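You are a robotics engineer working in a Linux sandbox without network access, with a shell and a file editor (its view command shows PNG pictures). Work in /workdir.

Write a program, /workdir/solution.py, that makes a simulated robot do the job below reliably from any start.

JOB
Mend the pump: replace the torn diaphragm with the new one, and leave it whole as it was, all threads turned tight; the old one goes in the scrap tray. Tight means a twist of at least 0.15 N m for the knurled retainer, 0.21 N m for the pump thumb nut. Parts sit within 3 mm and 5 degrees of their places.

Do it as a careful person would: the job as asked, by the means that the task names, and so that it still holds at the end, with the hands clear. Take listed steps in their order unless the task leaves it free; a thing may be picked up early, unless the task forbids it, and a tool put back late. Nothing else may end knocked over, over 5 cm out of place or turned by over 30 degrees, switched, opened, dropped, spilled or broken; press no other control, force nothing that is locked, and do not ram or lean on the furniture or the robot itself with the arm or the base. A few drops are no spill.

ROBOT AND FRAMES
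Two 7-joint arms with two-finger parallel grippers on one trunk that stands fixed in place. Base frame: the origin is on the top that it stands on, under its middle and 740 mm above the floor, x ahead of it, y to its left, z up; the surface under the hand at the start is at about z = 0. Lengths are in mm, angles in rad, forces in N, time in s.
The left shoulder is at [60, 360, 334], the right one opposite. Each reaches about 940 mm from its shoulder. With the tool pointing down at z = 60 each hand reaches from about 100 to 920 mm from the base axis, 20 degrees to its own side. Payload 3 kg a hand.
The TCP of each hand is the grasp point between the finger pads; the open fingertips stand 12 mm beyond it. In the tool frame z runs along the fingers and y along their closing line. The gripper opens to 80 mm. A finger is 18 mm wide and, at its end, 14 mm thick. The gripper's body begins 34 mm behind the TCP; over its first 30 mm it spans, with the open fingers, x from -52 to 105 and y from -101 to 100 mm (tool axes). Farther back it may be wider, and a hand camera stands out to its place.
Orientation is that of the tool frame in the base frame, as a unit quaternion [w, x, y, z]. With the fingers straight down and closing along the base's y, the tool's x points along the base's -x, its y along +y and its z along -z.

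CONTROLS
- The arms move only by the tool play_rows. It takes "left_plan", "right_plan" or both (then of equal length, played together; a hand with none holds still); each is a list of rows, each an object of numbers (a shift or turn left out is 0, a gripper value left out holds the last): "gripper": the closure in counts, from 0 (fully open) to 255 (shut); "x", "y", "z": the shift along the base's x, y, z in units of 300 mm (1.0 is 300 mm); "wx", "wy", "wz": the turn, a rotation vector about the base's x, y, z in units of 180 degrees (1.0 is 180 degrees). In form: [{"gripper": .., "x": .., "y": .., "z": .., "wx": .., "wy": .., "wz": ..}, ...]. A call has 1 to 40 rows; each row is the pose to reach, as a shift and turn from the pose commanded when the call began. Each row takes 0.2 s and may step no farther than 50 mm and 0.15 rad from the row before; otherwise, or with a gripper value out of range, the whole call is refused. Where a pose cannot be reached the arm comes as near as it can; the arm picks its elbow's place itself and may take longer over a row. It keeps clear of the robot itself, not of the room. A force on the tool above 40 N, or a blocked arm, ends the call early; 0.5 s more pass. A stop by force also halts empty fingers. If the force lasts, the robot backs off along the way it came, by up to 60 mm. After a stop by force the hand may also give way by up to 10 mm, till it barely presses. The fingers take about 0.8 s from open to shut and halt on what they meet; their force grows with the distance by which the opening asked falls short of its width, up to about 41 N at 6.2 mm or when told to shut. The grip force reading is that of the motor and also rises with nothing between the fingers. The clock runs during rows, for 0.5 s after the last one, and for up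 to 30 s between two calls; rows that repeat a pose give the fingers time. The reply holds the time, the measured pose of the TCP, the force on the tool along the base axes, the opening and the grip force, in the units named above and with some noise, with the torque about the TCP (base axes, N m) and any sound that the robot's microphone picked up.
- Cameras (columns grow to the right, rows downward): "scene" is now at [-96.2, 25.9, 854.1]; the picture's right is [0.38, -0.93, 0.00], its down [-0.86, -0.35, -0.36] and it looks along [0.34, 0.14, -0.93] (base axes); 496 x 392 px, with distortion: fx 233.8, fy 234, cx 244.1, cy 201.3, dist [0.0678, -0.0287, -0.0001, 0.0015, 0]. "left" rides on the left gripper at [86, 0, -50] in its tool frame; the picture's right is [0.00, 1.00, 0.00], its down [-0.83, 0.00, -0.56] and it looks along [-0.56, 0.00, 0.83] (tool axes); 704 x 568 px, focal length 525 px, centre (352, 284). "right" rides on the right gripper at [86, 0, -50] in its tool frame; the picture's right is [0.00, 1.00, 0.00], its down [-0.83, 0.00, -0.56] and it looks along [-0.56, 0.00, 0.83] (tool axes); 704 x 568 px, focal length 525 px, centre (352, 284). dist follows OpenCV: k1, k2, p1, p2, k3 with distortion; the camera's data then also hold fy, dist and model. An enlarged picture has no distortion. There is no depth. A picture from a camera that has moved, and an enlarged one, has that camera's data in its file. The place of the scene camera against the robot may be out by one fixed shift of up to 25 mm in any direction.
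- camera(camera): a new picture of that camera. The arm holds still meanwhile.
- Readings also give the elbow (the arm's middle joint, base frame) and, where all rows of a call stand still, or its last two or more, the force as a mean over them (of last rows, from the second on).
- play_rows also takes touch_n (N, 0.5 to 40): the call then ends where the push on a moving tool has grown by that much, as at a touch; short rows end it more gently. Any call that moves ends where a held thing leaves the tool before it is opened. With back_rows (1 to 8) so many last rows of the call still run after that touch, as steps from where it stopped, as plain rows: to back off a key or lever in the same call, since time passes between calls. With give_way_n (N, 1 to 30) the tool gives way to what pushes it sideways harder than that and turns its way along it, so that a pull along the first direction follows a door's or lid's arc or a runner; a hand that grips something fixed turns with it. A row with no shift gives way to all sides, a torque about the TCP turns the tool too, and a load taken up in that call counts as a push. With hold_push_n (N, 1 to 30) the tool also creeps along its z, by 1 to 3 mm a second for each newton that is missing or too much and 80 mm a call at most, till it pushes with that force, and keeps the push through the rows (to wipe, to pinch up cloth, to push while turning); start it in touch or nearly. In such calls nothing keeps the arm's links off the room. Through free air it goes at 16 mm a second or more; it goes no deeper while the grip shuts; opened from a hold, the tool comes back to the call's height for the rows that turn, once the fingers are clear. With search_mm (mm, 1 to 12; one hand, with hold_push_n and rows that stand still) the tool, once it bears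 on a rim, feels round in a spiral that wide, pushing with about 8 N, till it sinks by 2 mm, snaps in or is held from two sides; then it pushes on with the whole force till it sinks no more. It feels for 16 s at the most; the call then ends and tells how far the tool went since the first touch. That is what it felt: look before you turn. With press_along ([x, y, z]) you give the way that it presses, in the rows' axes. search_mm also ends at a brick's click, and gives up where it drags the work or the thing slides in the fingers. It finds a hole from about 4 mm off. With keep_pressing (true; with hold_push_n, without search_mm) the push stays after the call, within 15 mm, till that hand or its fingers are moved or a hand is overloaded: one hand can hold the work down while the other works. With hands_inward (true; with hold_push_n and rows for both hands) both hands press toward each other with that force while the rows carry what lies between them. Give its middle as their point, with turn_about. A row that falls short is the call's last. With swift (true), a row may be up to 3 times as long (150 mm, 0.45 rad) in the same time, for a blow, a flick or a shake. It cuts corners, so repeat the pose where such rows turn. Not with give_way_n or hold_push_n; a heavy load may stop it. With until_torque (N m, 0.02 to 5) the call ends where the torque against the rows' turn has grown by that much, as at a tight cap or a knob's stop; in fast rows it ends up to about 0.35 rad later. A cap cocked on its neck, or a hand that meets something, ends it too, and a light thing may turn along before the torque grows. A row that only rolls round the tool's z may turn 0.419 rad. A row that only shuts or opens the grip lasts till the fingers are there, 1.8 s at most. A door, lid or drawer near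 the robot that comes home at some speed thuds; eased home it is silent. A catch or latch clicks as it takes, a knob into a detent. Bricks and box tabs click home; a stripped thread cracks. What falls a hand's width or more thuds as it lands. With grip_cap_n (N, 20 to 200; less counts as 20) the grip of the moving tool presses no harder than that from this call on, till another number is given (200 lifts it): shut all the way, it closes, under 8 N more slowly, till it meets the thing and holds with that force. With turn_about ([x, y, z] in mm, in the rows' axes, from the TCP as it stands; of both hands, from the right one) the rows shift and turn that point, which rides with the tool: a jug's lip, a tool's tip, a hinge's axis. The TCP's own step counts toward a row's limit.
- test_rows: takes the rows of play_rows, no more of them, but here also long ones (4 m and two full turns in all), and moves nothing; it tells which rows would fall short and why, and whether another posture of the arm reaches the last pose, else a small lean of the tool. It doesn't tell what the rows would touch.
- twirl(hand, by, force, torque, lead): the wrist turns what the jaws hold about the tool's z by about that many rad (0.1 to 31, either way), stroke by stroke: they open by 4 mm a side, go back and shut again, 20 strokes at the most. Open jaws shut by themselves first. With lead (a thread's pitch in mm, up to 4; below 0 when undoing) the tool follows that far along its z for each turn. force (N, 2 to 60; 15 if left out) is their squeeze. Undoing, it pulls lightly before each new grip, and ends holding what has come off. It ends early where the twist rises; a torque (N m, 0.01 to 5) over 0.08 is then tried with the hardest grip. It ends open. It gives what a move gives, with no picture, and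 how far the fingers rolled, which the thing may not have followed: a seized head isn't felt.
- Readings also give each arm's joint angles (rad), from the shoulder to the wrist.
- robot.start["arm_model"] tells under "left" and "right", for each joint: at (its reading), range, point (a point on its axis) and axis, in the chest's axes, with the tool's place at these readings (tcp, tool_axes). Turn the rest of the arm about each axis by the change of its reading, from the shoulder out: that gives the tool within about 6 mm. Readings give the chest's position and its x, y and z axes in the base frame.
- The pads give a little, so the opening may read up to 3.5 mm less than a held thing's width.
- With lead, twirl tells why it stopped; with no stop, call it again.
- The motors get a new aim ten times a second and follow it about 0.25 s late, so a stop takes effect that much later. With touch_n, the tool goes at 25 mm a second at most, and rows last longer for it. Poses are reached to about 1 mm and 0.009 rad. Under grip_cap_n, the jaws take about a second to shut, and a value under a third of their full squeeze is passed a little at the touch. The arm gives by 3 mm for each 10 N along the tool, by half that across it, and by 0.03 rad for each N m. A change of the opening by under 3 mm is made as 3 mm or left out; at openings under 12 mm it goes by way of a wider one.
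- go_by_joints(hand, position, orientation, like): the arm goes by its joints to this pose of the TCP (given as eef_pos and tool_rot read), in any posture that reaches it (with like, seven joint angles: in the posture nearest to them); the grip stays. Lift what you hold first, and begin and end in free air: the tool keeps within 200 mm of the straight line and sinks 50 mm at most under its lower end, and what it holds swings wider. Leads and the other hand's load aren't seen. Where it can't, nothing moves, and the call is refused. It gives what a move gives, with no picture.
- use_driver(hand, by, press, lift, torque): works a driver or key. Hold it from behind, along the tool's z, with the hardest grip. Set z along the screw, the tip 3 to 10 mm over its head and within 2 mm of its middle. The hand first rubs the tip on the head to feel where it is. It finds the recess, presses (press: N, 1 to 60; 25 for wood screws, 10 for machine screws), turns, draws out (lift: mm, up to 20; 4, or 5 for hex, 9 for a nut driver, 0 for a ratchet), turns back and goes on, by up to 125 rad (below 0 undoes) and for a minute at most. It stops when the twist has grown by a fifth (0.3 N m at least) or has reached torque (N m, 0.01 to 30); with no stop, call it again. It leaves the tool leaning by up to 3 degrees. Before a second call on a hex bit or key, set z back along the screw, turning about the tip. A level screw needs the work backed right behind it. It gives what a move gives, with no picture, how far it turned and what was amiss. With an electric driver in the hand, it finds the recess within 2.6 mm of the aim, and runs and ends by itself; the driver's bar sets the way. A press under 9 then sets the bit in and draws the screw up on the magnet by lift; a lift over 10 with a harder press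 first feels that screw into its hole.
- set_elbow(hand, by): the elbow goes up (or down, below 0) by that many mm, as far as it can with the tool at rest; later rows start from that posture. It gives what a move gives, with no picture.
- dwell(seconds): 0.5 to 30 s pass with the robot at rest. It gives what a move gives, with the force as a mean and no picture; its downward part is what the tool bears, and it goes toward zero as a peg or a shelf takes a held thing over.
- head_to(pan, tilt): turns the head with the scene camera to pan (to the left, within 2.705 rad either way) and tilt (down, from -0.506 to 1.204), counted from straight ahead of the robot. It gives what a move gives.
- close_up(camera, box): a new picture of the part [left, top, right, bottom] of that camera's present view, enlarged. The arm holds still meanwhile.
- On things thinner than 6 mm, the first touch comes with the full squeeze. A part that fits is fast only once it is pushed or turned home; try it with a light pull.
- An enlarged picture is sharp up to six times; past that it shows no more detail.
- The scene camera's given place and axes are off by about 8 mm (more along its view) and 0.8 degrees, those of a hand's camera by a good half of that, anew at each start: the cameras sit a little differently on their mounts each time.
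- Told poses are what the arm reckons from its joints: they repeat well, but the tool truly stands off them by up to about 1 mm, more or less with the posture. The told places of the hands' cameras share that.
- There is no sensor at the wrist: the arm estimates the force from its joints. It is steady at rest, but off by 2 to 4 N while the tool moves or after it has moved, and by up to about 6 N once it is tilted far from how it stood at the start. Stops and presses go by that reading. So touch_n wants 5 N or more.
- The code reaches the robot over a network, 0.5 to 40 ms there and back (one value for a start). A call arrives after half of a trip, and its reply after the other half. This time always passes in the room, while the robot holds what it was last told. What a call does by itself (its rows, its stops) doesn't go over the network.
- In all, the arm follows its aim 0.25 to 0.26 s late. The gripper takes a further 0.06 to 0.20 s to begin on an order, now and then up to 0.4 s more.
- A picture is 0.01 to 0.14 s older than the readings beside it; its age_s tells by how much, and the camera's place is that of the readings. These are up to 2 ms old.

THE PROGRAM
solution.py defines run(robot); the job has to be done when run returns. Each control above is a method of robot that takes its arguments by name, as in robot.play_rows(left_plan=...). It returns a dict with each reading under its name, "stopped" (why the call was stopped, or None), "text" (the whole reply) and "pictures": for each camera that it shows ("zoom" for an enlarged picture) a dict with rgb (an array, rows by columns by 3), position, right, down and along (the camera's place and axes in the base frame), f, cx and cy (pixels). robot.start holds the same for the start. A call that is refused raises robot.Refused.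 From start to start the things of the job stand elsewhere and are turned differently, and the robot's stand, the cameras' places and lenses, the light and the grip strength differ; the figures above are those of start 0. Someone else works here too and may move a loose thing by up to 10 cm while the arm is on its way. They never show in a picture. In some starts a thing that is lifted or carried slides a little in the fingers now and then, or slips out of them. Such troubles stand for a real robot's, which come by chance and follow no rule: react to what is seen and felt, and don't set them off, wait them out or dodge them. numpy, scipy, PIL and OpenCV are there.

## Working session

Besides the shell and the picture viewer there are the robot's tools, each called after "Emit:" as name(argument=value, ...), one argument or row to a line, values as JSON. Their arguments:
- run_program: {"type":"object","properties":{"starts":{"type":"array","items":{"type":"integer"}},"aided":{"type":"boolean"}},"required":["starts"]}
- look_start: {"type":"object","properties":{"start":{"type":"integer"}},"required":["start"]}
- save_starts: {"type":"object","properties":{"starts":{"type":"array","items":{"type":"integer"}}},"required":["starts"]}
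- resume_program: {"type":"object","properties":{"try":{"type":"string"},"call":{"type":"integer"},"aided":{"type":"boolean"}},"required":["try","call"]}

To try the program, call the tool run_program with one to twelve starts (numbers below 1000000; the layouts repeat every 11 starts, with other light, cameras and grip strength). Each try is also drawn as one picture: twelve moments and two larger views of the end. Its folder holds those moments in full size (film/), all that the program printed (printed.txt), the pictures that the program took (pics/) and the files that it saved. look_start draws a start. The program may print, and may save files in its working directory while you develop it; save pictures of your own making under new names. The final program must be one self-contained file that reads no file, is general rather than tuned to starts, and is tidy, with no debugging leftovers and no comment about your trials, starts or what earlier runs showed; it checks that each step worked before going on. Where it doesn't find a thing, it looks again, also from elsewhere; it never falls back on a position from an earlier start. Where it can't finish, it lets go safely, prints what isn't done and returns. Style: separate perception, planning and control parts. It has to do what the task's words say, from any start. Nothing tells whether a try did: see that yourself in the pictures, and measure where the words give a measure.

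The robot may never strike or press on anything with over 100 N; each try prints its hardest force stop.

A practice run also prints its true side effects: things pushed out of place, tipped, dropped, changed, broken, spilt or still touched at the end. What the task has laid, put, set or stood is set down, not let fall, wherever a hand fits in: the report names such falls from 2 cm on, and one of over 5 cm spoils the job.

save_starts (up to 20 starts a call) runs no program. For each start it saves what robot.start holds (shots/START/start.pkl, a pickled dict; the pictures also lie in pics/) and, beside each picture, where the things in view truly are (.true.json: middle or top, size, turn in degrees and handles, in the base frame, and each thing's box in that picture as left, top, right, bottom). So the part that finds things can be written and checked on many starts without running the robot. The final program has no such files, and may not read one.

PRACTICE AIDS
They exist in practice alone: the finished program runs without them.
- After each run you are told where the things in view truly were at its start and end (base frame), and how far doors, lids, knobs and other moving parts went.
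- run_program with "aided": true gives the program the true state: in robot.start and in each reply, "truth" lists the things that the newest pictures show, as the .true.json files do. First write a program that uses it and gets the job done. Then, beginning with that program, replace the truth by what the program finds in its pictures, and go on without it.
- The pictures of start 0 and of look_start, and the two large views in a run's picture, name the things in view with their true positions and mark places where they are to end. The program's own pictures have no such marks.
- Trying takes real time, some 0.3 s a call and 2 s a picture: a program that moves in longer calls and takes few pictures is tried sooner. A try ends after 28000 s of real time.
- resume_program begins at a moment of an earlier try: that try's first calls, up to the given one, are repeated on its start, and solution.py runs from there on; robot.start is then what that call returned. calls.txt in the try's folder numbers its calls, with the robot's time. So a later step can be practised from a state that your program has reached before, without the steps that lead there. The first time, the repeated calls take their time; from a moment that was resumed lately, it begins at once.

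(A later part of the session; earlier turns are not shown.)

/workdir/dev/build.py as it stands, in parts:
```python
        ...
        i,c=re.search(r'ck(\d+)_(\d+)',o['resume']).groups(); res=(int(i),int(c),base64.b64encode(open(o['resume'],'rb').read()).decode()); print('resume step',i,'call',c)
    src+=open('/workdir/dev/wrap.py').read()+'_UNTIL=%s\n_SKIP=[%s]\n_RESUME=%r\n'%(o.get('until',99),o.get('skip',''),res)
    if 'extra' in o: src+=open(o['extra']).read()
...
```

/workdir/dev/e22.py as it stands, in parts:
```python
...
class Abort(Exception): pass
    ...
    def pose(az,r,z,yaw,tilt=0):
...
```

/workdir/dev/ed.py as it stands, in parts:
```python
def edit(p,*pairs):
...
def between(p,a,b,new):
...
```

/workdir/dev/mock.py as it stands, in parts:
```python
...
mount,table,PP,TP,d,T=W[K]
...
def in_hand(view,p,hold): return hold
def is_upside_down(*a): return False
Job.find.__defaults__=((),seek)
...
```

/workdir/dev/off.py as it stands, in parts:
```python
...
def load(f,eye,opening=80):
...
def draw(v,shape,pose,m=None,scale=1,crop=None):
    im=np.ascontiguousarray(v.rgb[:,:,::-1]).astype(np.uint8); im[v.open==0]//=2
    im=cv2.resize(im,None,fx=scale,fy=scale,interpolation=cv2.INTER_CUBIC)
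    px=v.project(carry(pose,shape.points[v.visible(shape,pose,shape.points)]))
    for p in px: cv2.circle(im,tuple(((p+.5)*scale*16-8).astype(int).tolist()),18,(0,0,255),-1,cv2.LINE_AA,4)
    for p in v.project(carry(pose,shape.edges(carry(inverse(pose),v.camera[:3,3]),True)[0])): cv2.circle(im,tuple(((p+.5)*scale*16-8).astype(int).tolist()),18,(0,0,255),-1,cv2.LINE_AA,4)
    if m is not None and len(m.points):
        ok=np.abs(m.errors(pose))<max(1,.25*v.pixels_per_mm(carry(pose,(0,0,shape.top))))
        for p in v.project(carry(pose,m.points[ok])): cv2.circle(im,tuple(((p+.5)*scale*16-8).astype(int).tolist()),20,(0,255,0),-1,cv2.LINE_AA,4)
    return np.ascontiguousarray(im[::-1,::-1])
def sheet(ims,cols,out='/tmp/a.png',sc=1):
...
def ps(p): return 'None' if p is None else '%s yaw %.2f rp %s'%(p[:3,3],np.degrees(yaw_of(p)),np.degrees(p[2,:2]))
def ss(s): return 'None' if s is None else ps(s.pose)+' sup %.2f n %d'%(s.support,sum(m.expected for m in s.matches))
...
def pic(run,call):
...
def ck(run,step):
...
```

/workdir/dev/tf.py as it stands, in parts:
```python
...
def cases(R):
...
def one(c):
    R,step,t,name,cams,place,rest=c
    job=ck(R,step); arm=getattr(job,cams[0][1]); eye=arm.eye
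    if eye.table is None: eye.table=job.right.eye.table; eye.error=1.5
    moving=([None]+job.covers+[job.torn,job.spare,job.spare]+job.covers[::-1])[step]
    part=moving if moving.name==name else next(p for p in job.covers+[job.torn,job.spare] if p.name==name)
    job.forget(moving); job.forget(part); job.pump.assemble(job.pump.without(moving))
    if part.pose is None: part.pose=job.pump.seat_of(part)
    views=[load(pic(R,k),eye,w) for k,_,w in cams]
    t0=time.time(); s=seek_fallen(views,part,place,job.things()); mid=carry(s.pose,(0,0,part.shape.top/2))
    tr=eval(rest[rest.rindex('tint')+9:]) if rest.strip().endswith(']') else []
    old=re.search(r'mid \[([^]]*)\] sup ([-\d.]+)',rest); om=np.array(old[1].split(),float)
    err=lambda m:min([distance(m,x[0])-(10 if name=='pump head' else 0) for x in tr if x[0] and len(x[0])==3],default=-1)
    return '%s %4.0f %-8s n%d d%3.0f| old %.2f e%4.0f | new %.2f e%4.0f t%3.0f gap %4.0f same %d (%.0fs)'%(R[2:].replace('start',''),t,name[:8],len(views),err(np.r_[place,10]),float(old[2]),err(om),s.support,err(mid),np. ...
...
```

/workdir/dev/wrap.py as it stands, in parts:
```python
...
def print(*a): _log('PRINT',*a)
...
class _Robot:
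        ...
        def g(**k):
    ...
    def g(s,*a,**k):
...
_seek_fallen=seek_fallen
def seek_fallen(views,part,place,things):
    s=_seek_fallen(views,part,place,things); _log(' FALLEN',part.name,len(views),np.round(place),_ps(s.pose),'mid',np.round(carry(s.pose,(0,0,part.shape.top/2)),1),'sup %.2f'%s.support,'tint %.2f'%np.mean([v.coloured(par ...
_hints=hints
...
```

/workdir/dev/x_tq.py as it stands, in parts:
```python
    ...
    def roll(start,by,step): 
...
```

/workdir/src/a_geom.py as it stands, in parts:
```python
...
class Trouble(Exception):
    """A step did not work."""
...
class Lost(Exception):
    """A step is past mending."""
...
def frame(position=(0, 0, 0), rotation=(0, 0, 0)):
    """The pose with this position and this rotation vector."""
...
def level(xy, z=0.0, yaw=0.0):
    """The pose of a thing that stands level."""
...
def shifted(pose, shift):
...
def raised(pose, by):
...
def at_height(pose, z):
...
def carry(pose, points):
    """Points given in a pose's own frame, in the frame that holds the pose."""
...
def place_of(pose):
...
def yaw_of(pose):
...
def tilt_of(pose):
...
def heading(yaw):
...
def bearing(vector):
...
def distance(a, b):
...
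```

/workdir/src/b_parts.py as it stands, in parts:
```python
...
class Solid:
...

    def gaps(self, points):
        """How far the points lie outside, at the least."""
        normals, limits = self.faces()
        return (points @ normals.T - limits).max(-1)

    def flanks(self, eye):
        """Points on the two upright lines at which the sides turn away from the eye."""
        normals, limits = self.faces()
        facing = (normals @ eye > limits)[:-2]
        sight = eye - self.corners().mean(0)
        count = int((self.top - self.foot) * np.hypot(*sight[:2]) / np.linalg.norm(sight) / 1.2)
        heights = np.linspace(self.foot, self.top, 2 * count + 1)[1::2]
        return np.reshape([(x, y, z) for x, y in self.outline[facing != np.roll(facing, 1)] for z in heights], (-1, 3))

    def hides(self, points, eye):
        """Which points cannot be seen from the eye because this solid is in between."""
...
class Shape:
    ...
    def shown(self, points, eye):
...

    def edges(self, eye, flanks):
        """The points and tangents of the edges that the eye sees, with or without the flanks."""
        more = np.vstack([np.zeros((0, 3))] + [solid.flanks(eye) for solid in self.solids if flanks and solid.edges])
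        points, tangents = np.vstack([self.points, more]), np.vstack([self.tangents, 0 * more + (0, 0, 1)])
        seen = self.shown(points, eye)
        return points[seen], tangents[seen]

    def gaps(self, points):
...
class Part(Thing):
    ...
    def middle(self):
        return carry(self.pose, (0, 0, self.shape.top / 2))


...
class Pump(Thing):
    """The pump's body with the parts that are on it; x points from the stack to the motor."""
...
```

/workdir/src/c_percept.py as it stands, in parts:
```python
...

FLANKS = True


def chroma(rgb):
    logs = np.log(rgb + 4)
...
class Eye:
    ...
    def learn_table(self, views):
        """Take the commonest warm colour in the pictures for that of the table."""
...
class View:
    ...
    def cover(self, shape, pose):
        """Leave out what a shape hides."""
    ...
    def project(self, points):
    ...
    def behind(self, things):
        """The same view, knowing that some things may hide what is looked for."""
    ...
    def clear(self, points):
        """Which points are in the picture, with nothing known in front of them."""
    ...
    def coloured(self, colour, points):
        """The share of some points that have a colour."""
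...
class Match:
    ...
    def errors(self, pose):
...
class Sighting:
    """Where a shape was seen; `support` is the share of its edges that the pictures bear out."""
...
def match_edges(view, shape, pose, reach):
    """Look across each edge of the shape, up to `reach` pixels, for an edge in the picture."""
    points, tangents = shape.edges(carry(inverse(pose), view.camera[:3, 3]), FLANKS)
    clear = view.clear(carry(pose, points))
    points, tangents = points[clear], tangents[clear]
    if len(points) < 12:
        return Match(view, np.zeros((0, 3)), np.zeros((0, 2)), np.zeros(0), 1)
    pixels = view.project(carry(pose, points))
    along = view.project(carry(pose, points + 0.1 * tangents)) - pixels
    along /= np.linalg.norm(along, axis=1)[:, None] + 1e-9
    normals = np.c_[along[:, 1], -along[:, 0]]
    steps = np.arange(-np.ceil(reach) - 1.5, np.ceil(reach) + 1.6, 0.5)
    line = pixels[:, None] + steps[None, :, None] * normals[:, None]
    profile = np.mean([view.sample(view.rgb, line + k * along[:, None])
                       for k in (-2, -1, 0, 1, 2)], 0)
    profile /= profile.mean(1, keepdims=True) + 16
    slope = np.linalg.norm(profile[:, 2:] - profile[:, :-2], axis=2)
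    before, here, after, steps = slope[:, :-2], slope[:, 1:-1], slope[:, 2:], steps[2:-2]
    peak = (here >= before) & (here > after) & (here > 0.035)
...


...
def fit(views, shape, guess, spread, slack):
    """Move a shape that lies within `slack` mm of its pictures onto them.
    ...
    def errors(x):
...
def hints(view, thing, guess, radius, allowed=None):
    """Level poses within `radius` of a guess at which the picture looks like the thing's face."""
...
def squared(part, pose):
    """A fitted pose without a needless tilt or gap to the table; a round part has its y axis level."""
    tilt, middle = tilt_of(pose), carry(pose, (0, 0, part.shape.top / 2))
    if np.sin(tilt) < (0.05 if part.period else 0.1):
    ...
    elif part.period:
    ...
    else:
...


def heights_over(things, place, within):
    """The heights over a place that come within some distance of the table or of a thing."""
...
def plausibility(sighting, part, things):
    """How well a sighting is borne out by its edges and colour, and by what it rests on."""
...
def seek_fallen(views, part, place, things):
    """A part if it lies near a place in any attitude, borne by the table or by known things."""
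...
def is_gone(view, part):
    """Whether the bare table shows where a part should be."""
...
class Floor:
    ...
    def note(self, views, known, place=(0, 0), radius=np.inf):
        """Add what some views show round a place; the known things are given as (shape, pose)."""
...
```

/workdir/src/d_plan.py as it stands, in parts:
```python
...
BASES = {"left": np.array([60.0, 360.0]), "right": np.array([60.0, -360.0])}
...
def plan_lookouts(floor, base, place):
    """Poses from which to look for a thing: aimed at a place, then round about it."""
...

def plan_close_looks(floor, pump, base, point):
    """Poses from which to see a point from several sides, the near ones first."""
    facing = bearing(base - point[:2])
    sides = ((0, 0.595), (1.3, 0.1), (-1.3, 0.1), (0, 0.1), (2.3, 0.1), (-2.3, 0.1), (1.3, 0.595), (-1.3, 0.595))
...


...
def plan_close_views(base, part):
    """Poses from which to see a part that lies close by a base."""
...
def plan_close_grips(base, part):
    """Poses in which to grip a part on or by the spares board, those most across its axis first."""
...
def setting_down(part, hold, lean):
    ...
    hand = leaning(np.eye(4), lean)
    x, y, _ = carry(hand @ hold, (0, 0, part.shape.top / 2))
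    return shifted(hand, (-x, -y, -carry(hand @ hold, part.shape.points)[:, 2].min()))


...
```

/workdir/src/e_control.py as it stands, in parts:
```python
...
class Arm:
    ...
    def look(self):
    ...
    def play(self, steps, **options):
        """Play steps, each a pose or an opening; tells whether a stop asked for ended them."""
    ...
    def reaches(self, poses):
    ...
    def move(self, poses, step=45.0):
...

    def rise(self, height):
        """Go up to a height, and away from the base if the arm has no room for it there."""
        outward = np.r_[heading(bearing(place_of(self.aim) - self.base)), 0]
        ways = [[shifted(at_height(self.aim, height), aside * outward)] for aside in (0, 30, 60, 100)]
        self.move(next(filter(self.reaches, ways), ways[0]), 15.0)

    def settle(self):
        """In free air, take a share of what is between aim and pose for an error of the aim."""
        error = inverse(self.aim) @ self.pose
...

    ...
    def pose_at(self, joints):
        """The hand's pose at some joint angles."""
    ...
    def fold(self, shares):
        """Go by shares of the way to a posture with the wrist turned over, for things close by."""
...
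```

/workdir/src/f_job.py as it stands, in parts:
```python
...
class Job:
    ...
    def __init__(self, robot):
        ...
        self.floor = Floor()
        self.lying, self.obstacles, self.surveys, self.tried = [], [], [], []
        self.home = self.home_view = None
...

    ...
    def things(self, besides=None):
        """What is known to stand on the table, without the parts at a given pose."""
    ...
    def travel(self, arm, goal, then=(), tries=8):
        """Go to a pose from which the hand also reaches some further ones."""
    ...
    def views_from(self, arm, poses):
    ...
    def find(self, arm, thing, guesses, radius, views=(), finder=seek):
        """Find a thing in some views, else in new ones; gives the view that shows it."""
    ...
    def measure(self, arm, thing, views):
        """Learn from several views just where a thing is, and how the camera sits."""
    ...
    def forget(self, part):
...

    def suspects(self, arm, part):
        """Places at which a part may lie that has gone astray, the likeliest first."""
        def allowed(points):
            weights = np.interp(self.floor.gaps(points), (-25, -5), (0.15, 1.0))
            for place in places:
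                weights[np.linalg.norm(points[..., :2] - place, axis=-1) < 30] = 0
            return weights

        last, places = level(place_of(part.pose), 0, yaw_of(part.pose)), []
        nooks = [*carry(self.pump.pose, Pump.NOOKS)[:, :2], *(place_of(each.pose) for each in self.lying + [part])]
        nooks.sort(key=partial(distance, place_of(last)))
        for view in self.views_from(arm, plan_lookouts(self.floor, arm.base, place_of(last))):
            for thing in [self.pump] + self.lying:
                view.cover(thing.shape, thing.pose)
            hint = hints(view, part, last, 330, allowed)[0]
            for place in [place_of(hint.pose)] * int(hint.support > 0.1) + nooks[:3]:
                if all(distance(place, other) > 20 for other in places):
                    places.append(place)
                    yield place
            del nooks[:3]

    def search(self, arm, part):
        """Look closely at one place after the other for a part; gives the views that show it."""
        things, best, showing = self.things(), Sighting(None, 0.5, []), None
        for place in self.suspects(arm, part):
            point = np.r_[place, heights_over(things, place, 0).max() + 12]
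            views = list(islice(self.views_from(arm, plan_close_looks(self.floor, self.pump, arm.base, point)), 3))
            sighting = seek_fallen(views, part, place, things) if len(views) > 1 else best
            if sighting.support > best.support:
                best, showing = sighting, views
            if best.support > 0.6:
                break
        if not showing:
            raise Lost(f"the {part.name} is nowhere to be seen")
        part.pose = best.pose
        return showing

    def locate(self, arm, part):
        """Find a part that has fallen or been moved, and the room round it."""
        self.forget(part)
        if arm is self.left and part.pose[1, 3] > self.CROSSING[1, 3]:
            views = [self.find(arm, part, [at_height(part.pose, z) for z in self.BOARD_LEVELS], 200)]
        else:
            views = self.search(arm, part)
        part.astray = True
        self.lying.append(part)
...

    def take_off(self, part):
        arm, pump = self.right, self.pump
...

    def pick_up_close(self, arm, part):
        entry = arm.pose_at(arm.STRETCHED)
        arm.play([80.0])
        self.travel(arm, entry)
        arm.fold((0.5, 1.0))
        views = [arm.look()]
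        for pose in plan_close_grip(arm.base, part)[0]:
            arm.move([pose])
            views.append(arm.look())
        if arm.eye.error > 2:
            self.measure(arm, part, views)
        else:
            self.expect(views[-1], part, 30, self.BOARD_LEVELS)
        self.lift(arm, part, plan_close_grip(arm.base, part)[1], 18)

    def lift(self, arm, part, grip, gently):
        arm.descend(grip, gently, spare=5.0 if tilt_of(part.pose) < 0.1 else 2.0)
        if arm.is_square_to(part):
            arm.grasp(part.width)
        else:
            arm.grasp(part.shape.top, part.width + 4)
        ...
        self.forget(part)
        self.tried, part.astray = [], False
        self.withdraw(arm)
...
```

View /tmp/a.png

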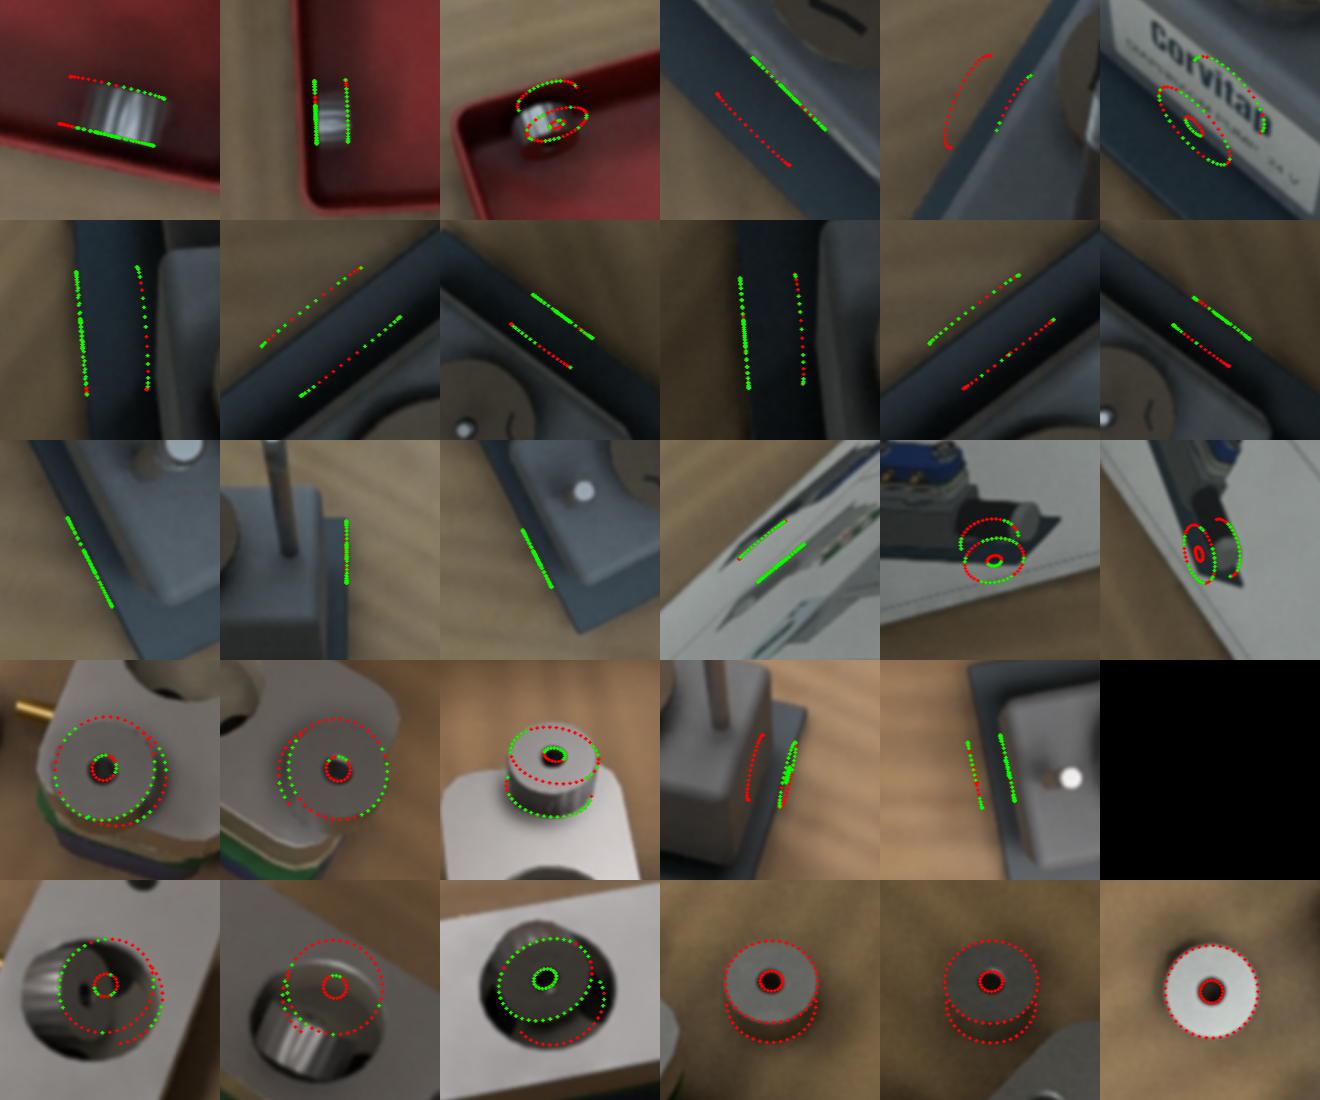

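```bash
cd /workdir; sed -i 's/    views=\[load(pic(R,k),eye,w) for k,_,w in cams\]/    if part.pose is None: part.pose=job.pump.seat_of(part)\n&/' /tmp/v1.py
cat > /tmp/v2.py <<'EOF'
exec(open('/workdir/dev/tf.py').read().split("if __name__")[0])
c=min(cases('034_start84'),key=lambda c:abs(c[2]-832)); R,step,t,name,cams,place,rest=c; print(c)
job=ck(R,step); part=job.covers[-1]; job.forget(part); things=job.things()
print([(t.name,ps(t.pose)) for t in things])
views=[load(pic(R,k),job.right.eye,w).behind(things) for k,_,w in cams]
for z in (47,49,51):
  s=fit(views,part.shape,level((406,-176),z),(3,3,3,.15,.15,0),3.0); print(ss(s),plausibility(s,part,things),[(m.expected,len(m.points)) for m in s.matches])
EOF
python3 /tmp/v2.py
cat > dev/tn.py <<'EOF'
# replay logged seek_near results with and without flanks
exec(open('/workdir/dev/off.py').read())
import re,collections
from multiprocessing import Pool
def run(R):
    global FLANKS
    out=[]; step=0; w=80; job=None; last=None
    for l in open('/workdir/runs/%s/log.txt'%R):
        m=re.search(r'STEP (\d+)',l)
        if m:
            step=int(m[1])
            if step: job=ck(R,step); jobs=[job]+([ck(R,step+1)] if glob.glob('/workdir/runs/%s/ck%02d_*'%(R,step+1)) else [])
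        m=re.search(r' w ([\d.]+)',l)
        if m: w=float(m[1])
        m=re.search(r'#(\d+) camera (\w+)',l)
        if m: cam=(int(m[1]),m[2],w)
        m=re.search(r'seek_near ([a-z ]+) \[([^]]*)\] y([-\d.]+) t[\d.]+ sup ([\d.]+)',l)
        if m and job and cam[1]=='right' and (cam,m[1])!=last:
            last=(cam,m[1]); p=np.array(m[2].split(),float); P=level(p,p[2],np.radians(float(m[3])))
            v=load(pic(R,cam[0]),job.right.eye,cam[2]); best=None
            cands=[j.pump for j in jobs] if m[1]=='pump' else [next(t for t in job.covers+[job.torn,job.spare,job.tray] if t.name==m[1])]
            res=[]
            for th in cands:
                r=[]
                for FLANKS in (False,True): r.append(fit([v],th.shape,P,(4,4,.56,0,0,.06 if th.period else 0),2.5))
                res.append(r)
            a,b=max(res,key=lambda r:r[0].support); out.append((m[1],a.support,b.support,distance(a.pose[:2,3],b.pose[:2,3])))
    return out
if __name__=='__main__':
    D=collections.defaultdict(list)
    with Pool(2) as p:
        for o in p.map(run,sys.argv[1:]):
            for x in o: D[x[0]].append(x[1:])
    for k,v in D.items():
        v=np.array(v); print('%-16s n %3d old min/p10/med %s new %s shift med/max %.2f %.2f'%(k,len(v),np.percentile(v[:,0],[0,10,50]),np.percentile(v[:,1],[0,10,50]),np.median(v[:,2]),v[:,2].max()))
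EOF
OMP_NUM_THREADS=1 timeout 500 python3 dev/tn.py 034_start76 034_start82 034_start85 034_start87 034_start84 034_start80
```

```text
('034_start84', 11, 832.5, 'retainer', [(447, 'right', 61.9), (450, 'right', 61.9), (455, 'right', 61.9)], array([ 409., -129.]), '[406.0 -176.7 49.0] y-21.4 t0.0 mid [ 406.  -176.7   55.5] sup 0.60 tint 1.00 [([404.0, -177.0, 56.0], -9.0, 0)]')
[('pump', '[227.54 120.14   0.  ] yaw -64.76 rp [0. 0.]'), ('scrap tray', '[ 155.64 -105.86   -0.  ] yaw 20.59 rp [0. 0.]'), ('thumb nut', '[ 289.22 -100.38    0.  ] yaw -90.00 rp [0. 0.]'), ('thumb nut', '[ 345.02 -160.02    0.  ] yaw -72.75 rp [0. 0.]'), ('pump head', '[ 409.39 -129.49    0.  ] yaw -89.97 rp [0. 0.]'), ('head gasket', '[ 409.93 -129.2    20.  ] yaw -90.06 rp [0. 0.]'), ('valve plate', '[ 411.2 -129.1   24. ] yaw -90.47 rp [0. 0.]'), ('chamber plate', '[ 413.1  -128.62   33.  ] yaw -90.44 rp [0. 0.]'), ('torn diaphragm', '[160.78 -94.46   4.  ] yaw 0.00 rp [0. 0.]')]
[ 405.36 -177.3    48.34] yaw 0.00 rp [ 0.26 -0.02] sup 0.69 n 231 0.6782818505624356 [(81, 81), (77, 62), (73, 73)]
[ 405.42 -177.3    48.53] yaw 0.00 rp [ 0.32 -0.05] sup 0.70 n 231 0.685979344209053 [(81, 81), (77, 63), (73, 73)]
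[ 405.43 -177.35   48.72] yaw 0.00 rp [ 0.23 -0.18] sup 0.69 n 231 0.6814779922252046 [(81, 80), (77, 63), (73, 73)]multiprocessing.pool.RemoteTraceback: 
"""
Traceback (most recent call last):
  File "<string>", line 572, in run
  File "<string>", line 30, in __init__
  File "<string>", line 20, in __init__
AttributeError: 'str' object has no attribute 'start'
"""

The above exception was the direct cause of the following exception:

Traceback (most recent call last):
  File "/workdir/dev/tn.py", line 32, in <module>
    for o in p.map(run,sys.argv[1:]):
             ~~~~~^^^^^^^^^^^^^^^^^^
AttributeError: 'str' object has no attribute 'start'
```

```bash
cd /workdir; sed -i 's/def run(R)/def replay(R)/; s/p.map(run,/p.map(replay,/' dev/tn.py; OMP_NUM_THREADS=1 timeout 500 python3 dev/tn.py 034_start76 034_start82 034_start85 034_start87 034_start84 034_start80
```

```text
pump             n 139 old min/p10/med [0.29 0.64 0.77] new [0.29 0.64 0.78] shift med/max 0.01 0.14
thumb nut        n  24 old min/p10/med [0.71 0.72 0.78] new [0.7  0.72 0.78] shift med/max 0.03 0.10
pump head        n  23 old min/p10/med [0.68 0.75 0.8 ] new [0.69 0.75 0.8 ] shift med/max 0.02 0.07
head gasket      n  30 old min/p10/med [0.72 0.77 0.85] new [0.72 0.78 0.85] shift med/max 0.00 0.08
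valve plate      n  33 old min/p10/med [0.71 0.83 0.9 ] new [0.72 0.83 0.9 ] shift med/max 0.01 0.02
chamber plate    n  26 old min/p10/med [0.76 0.77 0.79] new [0.77 0.77 0.8 ] shift med/max 0.01 0.03
scrap tray       n  51 old min/p10/med [0.8  0.82 0.95] new [0.8  0.82 0.95] shift med/max 0.00 0.00
retainer         n  24 old min/p10/med [0.68 0.72 0.77] new [0.65 0.68 0.73] shift med/max 0.02 0.04
torn diaphragm   n  14 old min/p10/med [0.66 0.67 0.75] new [0.65 0.67 0.76] shift med/max 0.00 0.10
new diaphragm    n  14 old min/p10/med [0.65 0.67 0.71] new [0.66 0.68 0.7 ] shift med/max 0.01 0.02
```

```bash
cd /workdir; cat > /tmp/e4.py <<'EOF'
exec(open('dev/ed.py').read())
edit('src/c_percept.py',('FLANKS = True\n\n\n',''),(', FLANKS)',')'))
edit('dev/off.py',(',True)[0]',')[0]'))
between('src/b_parts.py','    def edges(self, eye, flanks):','    def gaps(self, points):\n        return np.min','''    def edges(self, eye):
        """Points on the edges and flanks that the eye sees, and their tangents."""
        points = np.vstack([self.points] + [solid.flanks(eye) for solid in self.solids if solid.edges])
        tangents = np.vstack([self.tangents] + [(0, 0, 1)] * (len(points) - len(self.points)))
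        seen = self.shown(points, eye)
        return points[seen], tangents[seen]

''')
edit('src/b_parts.py',('''        heights = np.linspace(self.foot, self.top, 2 * count + 1)[1::2]
        return np.reshape([(x, y, z) for x, y in self.outline[facing != np.roll(facing, 1)] for z in heights], (-1, 3))
''','''        heights = np.linspace(self.foot, self.top, 2 * count + 1)[1::2]
        turning = self.outline[facing != np.roll(facing, 1)]
        return np.reshape([(x, y, z) for x, y in turning for z in heights], (-1, 3))
'''),
('''        return carry(self.pose, (0, 0, self.shape.top / 2))
''','''        return self.middle_at(self.pose)

    def middle_at(self, pose):
        return carry(pose, (0, 0, self.shape.top / 2))
'''))
edit('src/c_percept.py',('tilt_of(pose), carry(pose, (0, 0, part.shape.top / 2))','tilt_of(pose), part.middle_at(pose)'))
edit('src/d_plan.py',('x, y, _ = carry(hand @ hold, (0, 0, part.shape.top / 2))','x, y, _ = part.middle_at(hand @ hold)'),
('''def plan_close_looks(floor, pump, base, point):''','''def plan_close_looks(floor, pump, base, point, aside):'''),
('facing = bearing(base - point[:2])','facing = bearing(base - point[:2]) + aside'))
between('src/f_job.py','    def suspects(','    def take_off(','''    def suspects(self, arm, part):
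        """Places at which a part may lie that has gone astray, the likeliest first."""
        def allowed(points):
            weights = np.interp(self.floor.gaps(points), (-20, 0), (0.15, 1.0))
            for place in places:
                weights[np.linalg.norm(points[..., :2] - place, axis=-1) < 30] = 0
            return weights

        last, places = level(place_of(part.pose), 0, yaw_of(part.pose)), []
        nooks = [*carry(self.pump.pose, Pump.NOOKS)[:, :2], place_of(self.tray.pose), place_of(last)]
        nooks += [place_of(other.pose) for other in self.lying]
        nooks.sort(key=partial(distance, place_of(last)))
        for view in self.views_from(arm, plan_lookouts(self.floor, arm.base, place_of(last))):
            for thing in [self.pump] + self.lying:
                view.cover(thing.shape, thing.pose)
            hint = hints(view, part, last, 330, allowed)[0]
            if hint.support > 0.1:
                nooks.insert(int(hint.support < 0.45), place_of(hint.pose))
            for place in nooks[:4]:
                if all(distance(place, other) > 20 for other in places):
                    places.append(place)
                    yield place
            del nooks[:4]

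    def examine(self, arm, part, place, aside=0.0):
        """Look for a part from several sides of a place."""
        things = self.things()
        point = np.r_[place, heights_over(things, place, 0).max() + 12]
        poses = plan_close_looks(self.floor, self.pump, arm.base, point, aside)
        views = list(islice(self.views_from(arm, poses), 3))
        return seek_fallen(views, part, place, things) if len(views) > 1 else Sighting(part.pose, 0.0, [])

    def search(self, arm, part, most):
        """Examine one place after the other for a part; gives the views that show it.

        A doubtful sighting gets a second look from other sides.  It counts for less on unknown
        ground, and where the part was believed to be before.
        """
        def worth(sighting):
            middle = part.middle_at(sighting.pose)
            return (sighting.support - 0.1 * (self.floor.gaps(middle[None])[0] < -5)
                    - 0.06 * sum(distance(middle, other) < 8 for other in self.sighted))

        sightings = []
        for count, place in enumerate(islice(self.suspects(arm, part), most)):
            sighting = self.examine(arm, part, place)
            if 0.38 < sighting.support < 0.75:
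                second = self.examine(arm, part, part.middle_at(sighting.pose)[:2], aside=0.45)
                sighting = second if second.matches else sighting
            sightings += [sighting] * int(sighting.support > 0.48)
            if max(map(worth, sightings), default=0) > max(0.45, 0.6 - 0.015 * count):
                break
        if not sightings:
            raise Lost(f"the {part.name} is nowhere to be seen")
        best = max(sightings, key=worth)
        part.pose = best.pose
        self.sighted.append(part.middle)
        return [match.view.behind([]) for match in best.matches]

    def locate(self, arm, part, places=40):
        """Find a part that has fallen or been moved, the room round it, and what it has knocked aside."""
        self.forget(part)
        views = []
        if arm is self.right or part.pose[1, 3] < self.CROSSING[1, 3]:
            views = self.search(arm, part, places)
        else:
            with suppress(Lost):
                views = [self.find(arm, part, [at_height(part.pose, z) for z in self.BOARD_LEVELS], 200)]
        part.astray = True
        self.lying.append(part)
        self.floor.note(views, [(thing.shape, thing.pose) for thing in self.things()], part.middle[:2], 150)
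        for other in [each for each in self.lying if each not in (part, self.torn)]:
            if any(is_gone(view, other) for view in views):
                with suppress(Lost):
                    self.locate(arm, other, places=4)

''')
between('src/f_job.py','    def pick_up_close(','    def lift(','''    def pick_up_close(self, arm, part):
        arm.play([80.0])
        self.travel(arm, arm.pose_at(arm.STRETCHED))
        arm.fold((0.5, 1.0))
        views = [arm.look()]
        for pose in plan_close_views(arm.base, part):
            arm.move([pose])
            views.append(arm.look())
        if arm.eye.error > 2:
            self.measure(arm, part, views)
        else:
            sighting = seek_fallen(views[1:], part, part.middle[:2], [])
            if sighting.support < 0.35:
                raise Trouble(f"the {part.name} is not as expected")
            part.pose = sighting.pose
        grip = min(plan_close_grips(arm.base, part), key=self.has_tried)
        self.tried.append(grip)
        self.lift(arm, part, grip, 18)

''')
edit('src/f_job.py',
('self.lying, self.obstacles, self.surveys, self.tried = [], [], [], []','self.lying, self.obstacles, self.surveys = [], [], []\n        self.tried, self.sighted = [], []'),
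('self.tried, part.astray = [], False','self.tried, self.sighted, part.astray = [], [], False'))
edit('dev/wrap.py',("def seek_fallen(views,part,place,things):\n    s=_seek_fallen(views,part,place,things);","def seek_fallen(views,part,place,things):\n    s=_seek_fallen(views,part,place,things);"))
EOF
python3 /tmp/e4.py; sed -i 's/^def is_upside_down(\*a): return False/&\ndef seek_fallen(v,p,pl,t): return Sighting(p.pose,1,[])/' dev/mock.py; python3 dev/mock.py 3 | tail -24
cat > /tmp/v3.py <<'EOF'
exec(open('/workdir/dev/tf.py').read().split("if __name__")[0])
R='034_start86'; job=ck(R,10); eye=job.left.eye; part=job.spare; print(eye.mount[:3,3],eye.error)
for cs,tr in (((380,382,384),'221 496 26 t39'),((352,354,356),'221 490 22 t0')):
    part.pose=level((220.8,498),20,0.8)
    views=[load(pic(R,k),eye,80) for k in cs]; s=seek_fallen(views,part,part.middle[:2],[]); part.pose=s.pose
    print(tr,part.middle,s.support,np.degrees(tilt_of(s.pose)),np.degrees(yaw_of(s.pose)),[ps(g) for g in plan_close_grips(BASES['left'],part)[:2]],[round(g[:3,1]@part.pose[:3,2],2) for g in plan_close_grips(BASES['left'],part)])
EOF
python3 /tmp/v3.py
```

```text
bring the pump within reach                   t 43 calls 20 cpu 0.8 [213. 108. 230.]
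take off the thumb nut                        t 133 calls 46 cpu 1.6 [ 288. -100.   95.]
take off the thumb nut                        t 222 calls 71 cpu 1.6 [ 344. -160.   95.]
take off the pump head                        t 242 calls 82 cpu 1.6 [ 400. -120.   94.]
take off the head gasket                      t 263 calls 93 cpu 0.1 [ 400. -120.  105.]
take off the valve plate                      t 284 calls 104 cpu 0.1 [ 400. -120.  117.]
take off the chamber plate                    t 305 calls 115 cpu 0.1 [ 400. -120.  130.]
take off the retainer                         t 414 calls 153 cpu 1.5 [ 520. -180.   95.]
scrap the torn diaphragm                      t 439 calls 165 cpu 0.1 [177. -83. 172.]
fetch the new diaphragm                       t 507 calls 191 cpu 0.5 [ 400. -430.  330.]
fit the new diaphragm                         t 533 calls 205 cpu 0.1 [213. 108. 165.]
fit the retainer                              t 660 calls 257 cpu 0.1 [213. 108. 179.]
fit the chamber plate                         t 689 calls 271 cpu 0.1 [213. 108. 179.]
fit the valve plate                           t 716 calls 285 cpu 0.1 [213. 108. 191.]
fit the head gasket                           t 743 calls 298 cpu 0.1 [213. 108. 192.]
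fit the pump head                             t 768 calls 311 cpu 0.1 [213. 108. 205.]
fit the thumb nut                             t 881 calls 353 cpu 0.1 [192. 147. 226.]
fit the thumb nut                             t 996 calls 396 cpu 0.1 [234.  70. 226.]
check the twist of the thumb nut              t 1036 calls 418 cpu 0.0 [192. 147. 226.]
check the twist of the thumb nut              t 1076 calls 440 cpu 0.0 [234.  70. 226.]
put the pump back in its place                t 1115 calls 457 cpu 0.2 [293. 170. 400.]
1119.4000000000904 59
[-0.84 -0.96 -5.19] 0.8
221 496 26 t39 [220.39 495.79  26.07] 0.564964200477327 38.95400811993342 92.12152614959149 ['[220.39 495.79  29.07] yaw 63.17 rp [-2.84  0.  ]', '[220.39 495.79  29.07] yaw 51.71 rp [-2.84  0.  ]'] [np.float64(0.3), np.float64(0.41), np.float64(0.49), np.float64(0.56), np.float64(0.61)]
221 490 22 t0 [220.63 490.48  22.17] 0.6445687645687646 0.0 45.836623610465864 ['[220.63 490.48  25.17] yaw 39.09 rp [-3.3  0. ]', '[220.63 490.48  25.17] yaw 50.55 rp [-3.3  0. ]'] [np.float64(0.0), np.float64(0.0), np.float64(0.0), np.float64(0.0), np.float64(0.0)]
```

```bash
cd /workdir; cat > /tmp/e5.py <<'EOF'
exec(open('dev/ed.py').read())
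between('src/e_control.py','    def rise(','    def settle(','''    def rise(self, height):
        """Go up to a height, and away from the base if the arm has no room to go straight."""
        goal = at_height(self.aim, height)
        if not self.held and not self.reaches([raised(self.aim, 15)]):
            goal = shifted(goal, (*(60 * heading(bearing(place_of(goal) - self.base))), 0))
        self.move([goal], 15.0)

''')
edit('src/f_job.py',('''        if arm is self.right or part.pose[1, 3] < self.CROSSING[1, 3]:
            views = self.search(arm, part, places)
        else:
            with suppress(Lost):
                views = [self.find(arm, part, [at_height(part.pose, z) for z in self.BOARD_LEVELS], 200)]
''','''        if arm is self.left and part.pose[1, 3] > self.CROSSING[1, 3]:
            with suppress(Lost):
                views = [self.find(arm, part, [at_height(part.pose, z) for z in self.BOARD_LEVELS], 200)]
        views = views or self.search(arm, part, places)
'''))
EOF
python3 /tmp/e5.py; python3 dev/mock.py 0 | tail -2
OMP_NUM_THREADS=1 timeout 570 python3 dev/tf.py 034_start77 034_start78 034_start81 2>&1 | tail -70
```

```text
put the pump back in its place                t 1123 calls 457 cpu 0.2 [293. 170. 400.]
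1127.600000000092 59
66
4_77  406 valve pl n3 d 19| old 0.90 e   3 | new 0.90 e   2 t  0 gap   98 same 1 (7s)
4_77  479 valve pl n3 d 19| old 0.90 e   2 | new 0.90 e   2 t  0 gap   99 same 1 (7s)
4_77  692 retainer n3 d114| old 0.46 e 154 | new 0.41 e 154 t 70 gap  -12 same 0 (3s)
4_77  718 retainer n3 d 39| old 0.38 e  17 | new 0.60 e   2 t 58 gap   99 same 0 (3s)
4_77  740 retainer n3 d152| old 0.47 e 147 | new 0.38 e 147 t 91 gap   -3 same 1 (2s)
4_77  802 retainer n3 d205| old 0.44 e 184 | new 0.41 e 185 t 85 gap  115 same 1 (3s)
4_77  889 retainer n3 d312| old 0.48 e 318 | new 0.49 e 334 t 79 gap   63 same 0 (4s)
4_77  904 retainer n2 d314| old 0.48 e 309 | new 0.41 e 312 t 61 gap   45 same 0 (1s)
4_77  923 retainer n3 d323| old 0.48 e 322 | new 0.29 e 321 t 92 gap  120 same 1 (3s)
4_77  951 retainer n2 d384| old 0.67 e 371 | new 0.56 e 371 t 88 gap   97 same 1 (3s)
4_77 1029 retainer n2 d366| old 0.63 e 376 | new 0.61 e 376 t 91 gap  120 same 0 (3s)
4_77 1090 retainer n2 d384| old 0.68 e 371 | new 0.56 e 371 t 89 gap   97 same 1 (3s)
4_77 1152 retainer n2 d379| old 0.71 e 366 | new 0.56 e 374 t 89 gap  120 same 0 (3s)
4_77 1243 retainer n2 d383| old 0.67 e 371 | new 0.58 e 370 t 97 gap   96 same 1 (3s)
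4_77 1312 retainer n2 d379| old 0.59 e 375 | new 0.56 e 369 t 90 gap   91 same 0 (3s)
4_77 1391 retainer n3 d322| old 0.45 e 322 | new 0.30 e 321 t 94 gap  120 same 1 (3s)
4_77 1437 retainer n3 d425| old 0.44 e 436 | new 0.36 e 447 t 87 gap  -37 same 0 (2s)
4_77 1517 retainer n3 d 39| old 0.43 e  20 | new 0.74 e   1 t 56 gap   99 same 0 (3s)
4_77 1575 retainer n3 d417| old 0.43 e 409 | new 0.34 e 409 t 91 gap  -10 same 1 (2s)
4_77 1601 retainer n3 d240| old 0.63 e 216 | new 0.51 e 216 t 72 gap  -43 same 1 (2s)
4_77 1635 retainer n2 d356| old 0.47 e 309 | new 0.45 e 306 t  0 gap   12 same 1 (1s)
4_77 1648 retainer n3 d217| old 0.44 e 239 | new 0.43 e 254 t 71 gap  -29 same 0 (2s)
4_77 1693 retainer n3 d261| old 0.62 e 254 | new 0.54 e 256 t 71 gap  -30 same 1 (2s)
4_77 1760 retainer n3 d253| old 0.54 e 252 | new 0.50 e 253 t 69 gap  -28 same 1 (2s)
4_77 1818 retainer n3 d311| old 0.50 e 319 | new 0.29 e 254 t 75 gap   74 same 0 (4s)
4_77 1866 retainer n2 d383| old 0.65 e 371 | new 0.55 e 374 t 88 gap  120 same 0 (3s)
4_77 1925 retainer n3 d249| old 0.64 e 251 | new 0.58 e 251 t 68 gap  -13 same 1 (2s)
4_77 1950 retainer n2 d314| old 0.51 e 358 | new 0.43 e 355 t 56 gap    8 same 0 (1s)
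4_78  349 head gas n3 d  8| old 0.81 e   1 | new 0.81 e   1 t  0 gap  113 same 1 (7s)
4_78  675 torn dia n3 d 60| old 0.71 e   3 | new 0.69 e   2 t 76 gap  120 same 1 (3s)
4_78 1087 valve pl n3 d  5| old 0.82 e   2 | new 0.82 e   2 t  0 gap  120 same 1 (5s)
4_78 1226 valve pl n3 d  5| old 0.86 e   1 | new 0.86 e   1 t  0 gap  120 same 1 (5s)
4_78 1287 valve pl n3 d  5| old 0.90 e   2 | new 0.90 e   2 t  0 gap   87 same 1 (5s)
4_78 1619 valve pl n3 d  5| old 0.86 e   2 | new 0.90 e   1 t  0 gap   62 same 1 (7s)
4_78 1781 pump hea n3 d -2| old 0.71 e  -1 | new 0.73 e  -1 t  0 gap  119 same 1 (11s)
4_78 1807 thumb nu n3 d  7| old 0.83 e   2 | new 0.85 e   2 t 90 gap  120 same 1 (5s)
4_78 1855 pump hea n3 d -1| old 0.81 e  -1 | new 0.75 e  -1 t  0 gap  119 same 1 (10s)
4_81  442 chamber  n3 d 32| old 0.69 e   2 | new 0.70 e   2 t  0 gap   87 same 1 (8s)
4_81  640 retainer n3 d  4| old 0.77 e   3 | new 0.75 e   2 t  0 gap  118 same 1 (2s)
4_81  690 retainer n3 d  4| old 0.79 e   2 | new 0.75 e   1 t  0 gap  120 same 1 (2s)
4_81  838 new diap n3 d209| old 0.49 e 181 | new 0.43 e 201 t 68 gap  -12 same 0 (3s)
4_81  851 new diap n3 d 49| old 0.27 e   5 | new 0.13 e   4 t 57 gap  120 same 0 (3s)
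4_81  964 new diap n3 d183| old 0.53 e 186 | new 0.58 e 186 t 86 gap   -5 same 0 (3s)
4_81 1025 new diap n3 d162| old 0.53 e 152 | new 0.29 e 185 t 90 gap   92 same 0 (4s)
4_81 1039 new diap n3 d199| old 0.47 e 224 | new 0.41 e 224 t 94 gap  120 same 1 (4s)
4_81 1070 new diap n3 d236| old 0.45 e 247 | new 0.48 e 246 t 90 gap    9 same 1 (3s)
4_81 1103 new diap n3 d234| old 0.43 e 231 | new 0.42 e 230 t 76 gap  100 same 1 (4s)
4_81 1147 new diap n3 d 15| old 0.31 e   2 | new 0.36 e   3 t 56 gap  120 same 1 (4s)
4_81 1186 new diap n3 d209| old 0.48 e 196 | new 0.42 e 249 t 88 gap    5 same 0 (3s)
4_81 1199 new diap n3 d 49| old 0.27 e   4 | new 0.20 e   3 t 57 gap  120 same 0 (4s)
4_81 1238 new diap n3 d 19| old 0.46 e   1 | new 0.51 e   3 t 67 gap  120 same 1 (4s)
4_81 1314 new diap n3 d181| old 0.59 e 184 | new 0.57 e 184 t 86 gap   -5 same 0 (3s)
4_81 1347 new diap n3 d162| old 0.49 e 153 | new 0.47 e 151 t 88 gap   85 same 0 (4s)
4_81 1361 new diap n3 d199| old 0.44 e 224 | new 0.47 e 224 t 85 gap  120 same 1 (4s)
4_81 1391 new diap n3 d236| old 0.46 e 186 | new 0.50 e 246 t 90 gap    9 same 0 (3s)
4_81 1426 new diap n3 d234| old 0.44 e 255 | new 0.40 e 191 t 90 gap   95 same 0 (4s)
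4_81 1507 new diap n3 d210| old 0.46 e 197 | new 0.45 e 248 t 91 gap    6 same 0 (3s)
4_81 1521 new diap n3 d 49| old 0.24 e   4 | new 0.25 e   3 t 60 gap  120 same 0 (3s)
4_81 1561 new diap n3 d180| old 0.48 e 180 | new 0.57 e 179 t 86 gap   -5 same 0 (3s)
4_81 1674 new diap n3 d162| old 0.43 e 152 | new 0.39 e 150 t 87 gap   85 same 0 (4s)
4_81 1690 new diap n3 d199| old 0.43 e 224 | new 0.48 e 224 t 85 gap  120 same 1 (4s)
4_81 1793 new diap n3 d344| old 0.44 e 288 | new 0.36 e 292 t 92 gap   29 same 0 (2s)
4_81 1829 new diap n3 d210| old 0.43 e 202 | new 0.44 e 247 t 90 gap    7 same 0 (3s)
4_81 1842 new diap n3 d 49| old 0.13 e   2 | new 0.26 e   3 t 61 gap  120 same 0 (4s)
4_81 1882 new diap n3 d 19| old 0.48 e   1 | new 0.34 e   3 t 55 gap  120 same 1 (4s)
4_81 1948 new diap n3 d183| old 0.54 e 185 | new 0.59 e 186 t 86 gap   -5 same 0 (3s)
```

```bash
cd /workdir; grep -E "measure new" runs/034_start81/log.txt; python3 - <<'EOF'
exec(open('/workdir/dev/tf.py').read().split("if __name__")[0])
ims=[]
for t in (851,1147,1238,964):
    c=min(cases('034_start81'),key=lambda c:abs(c[2]-t)); R,step,t,name,cams,place,rest=c; print(cams,rest)
    job=ck(R,step); eye=job.left.eye; part=job.spare; part.pose=level((0,0))
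    l=[l for l in open('/workdir/runs/%s/log.txt'%R) if 'measure new' in l][0]
    eye.mount=frame(np.array(l[l.rindex('[')+1:l.rindex(']')].split(),float)); eye.error=0.8
    first=[k for k in re.findall(r'#(\d+) camera left',open('/workdir/runs/%s/log.txt'%R).read())][0]
    eye.learn_table([load(pic(R,int(first)),eye)])
    views=[load(pic(R,k),eye,w) for k,_,w in cams]; things=job.things()
    s=seek_fallen(views,part,place,things); mid=part.middle_at(s.pose); core=carry(s.pose,part.shape.core)
    print(mid,s.support,np.degrees(tilt_of(s.pose)),[(m.expected,int((np.abs(m.errors(s.pose))<1).sum()),round(m.view.coloured(part.colour,core),2),round(m.view.clear(core).mean(),2)) for m in s.matches],[(round(th.gaps(carry(s.pose,part.shape.points)).min(),1),(th.gaps(core)<-1).mean()) for th in things[:2]])
    for v,m in zip(views,s.matches):
        im=draw(m.view,part.shape,s.pose,m,scale=2); p=(np.array([703,567])-v.project(mid))*2; x,y=np.clip(p.astype(int),110,[1298,1026]); ims.append(im[y-110:y+110,x-110:x+110])
sheet(ims,6)
EOF
```

```text
  778.6  measure new diaphragm [181.6 498.2 20.0] y0.0 t0.0 TRUTH [182.0 499.0 20.0] y-94 t0 [-0.8  1.7 -1.6]
[(434, 'left', 64.0), (437, 'left', 64.0), (440, 'left', 64.0)] [249.4 -85.0 28.0] y21.0 t60.1 mid [251.  -84.4  29. ] sup 0.27 tint 0.35 [([251.0, -83.0, 24.0], -136.0, 114)]
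[251.05 -85.56  27.75] 0.18289920464415566 57.665842475347254 [(143, 49, np.float64(0.3), np.float64(1.0)), (143, 45, np.float64(0.19), np.float64(1.0)), (143, 41, np.float64(0.3), np.float64(1.0))] [(np.float64(28.3), np.float64(0.0)), (np.float64(-1.2), np.float64(0.0))]
[(648, 'left', 64.0), (651, 'left', 64.0), (655, 'left', 64.0)] [249.4 -83.7 21.3] y18.1 t68.0 mid [251.2 -83.1  22.1] sup 0.31 tint 0.20 [([251.0, -83.0, 24.0], -136.0, 114)]
[249.49 -83.41  25.79] 0.3917514429497278 67.07120003060042 [(148, 118, np.float64(0.15), np.float64(1.0)), (78, 53, np.float64(0.26), np.float64(0.67)), (144, 35, np.float64(0.41), np.float64(1.0))] [(np.float64(25.7), np.float64(0.0)), (np.float64(0.1), np.float64(0.0))]
[(732, 'left', 64.0), (735, 'left', 64.0), (739, 'left', 64.0)] [248.3 -83.3 24.3] y18.3 t66.7 mid [250.1 -82.8  25. ] sup 0.46 tint 0.26 [([251.0, -83.0, 24.0], -136.0, 114)]
[249.24 -83.27  26.24] 0.48327319700398125 67.2532998903505 [(148, 139, np.float64(0.19), np.float64(1.0)), (80, 61, np.float64(0.26), np.float64(0.93)), (145, 52, np.float64(0.48), np.float64(1.0))] [(np.float64(25.5), np.float64(0.0)), (np.float64(-0.0), np.float64(0.0))]
[(518, 'left', 64.0), (521, 'left', 64.0), (524, 'left', 64.0)] [393.9 32.7 28.7] y0.9 t91.3 mid [395.9  32.8  28.7] sup 0.53 tint 1.00 [([251.0, -83.0, 24.0], -136.0, 114)]
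[394.98  30.74  33.54] 0.39910112359550565 91.22595136245484 [(148, 65, np.float64(0.78), np.float64(1.0)), (149, 108, np.float64(1.0), np.float64(1.0)), (148, 58, np.float64(1.0), np.float64(1.0))] [(np.float64(34.2), np.float64(0.0)), (np.float64(169.8), np.float64(0.0))]
```

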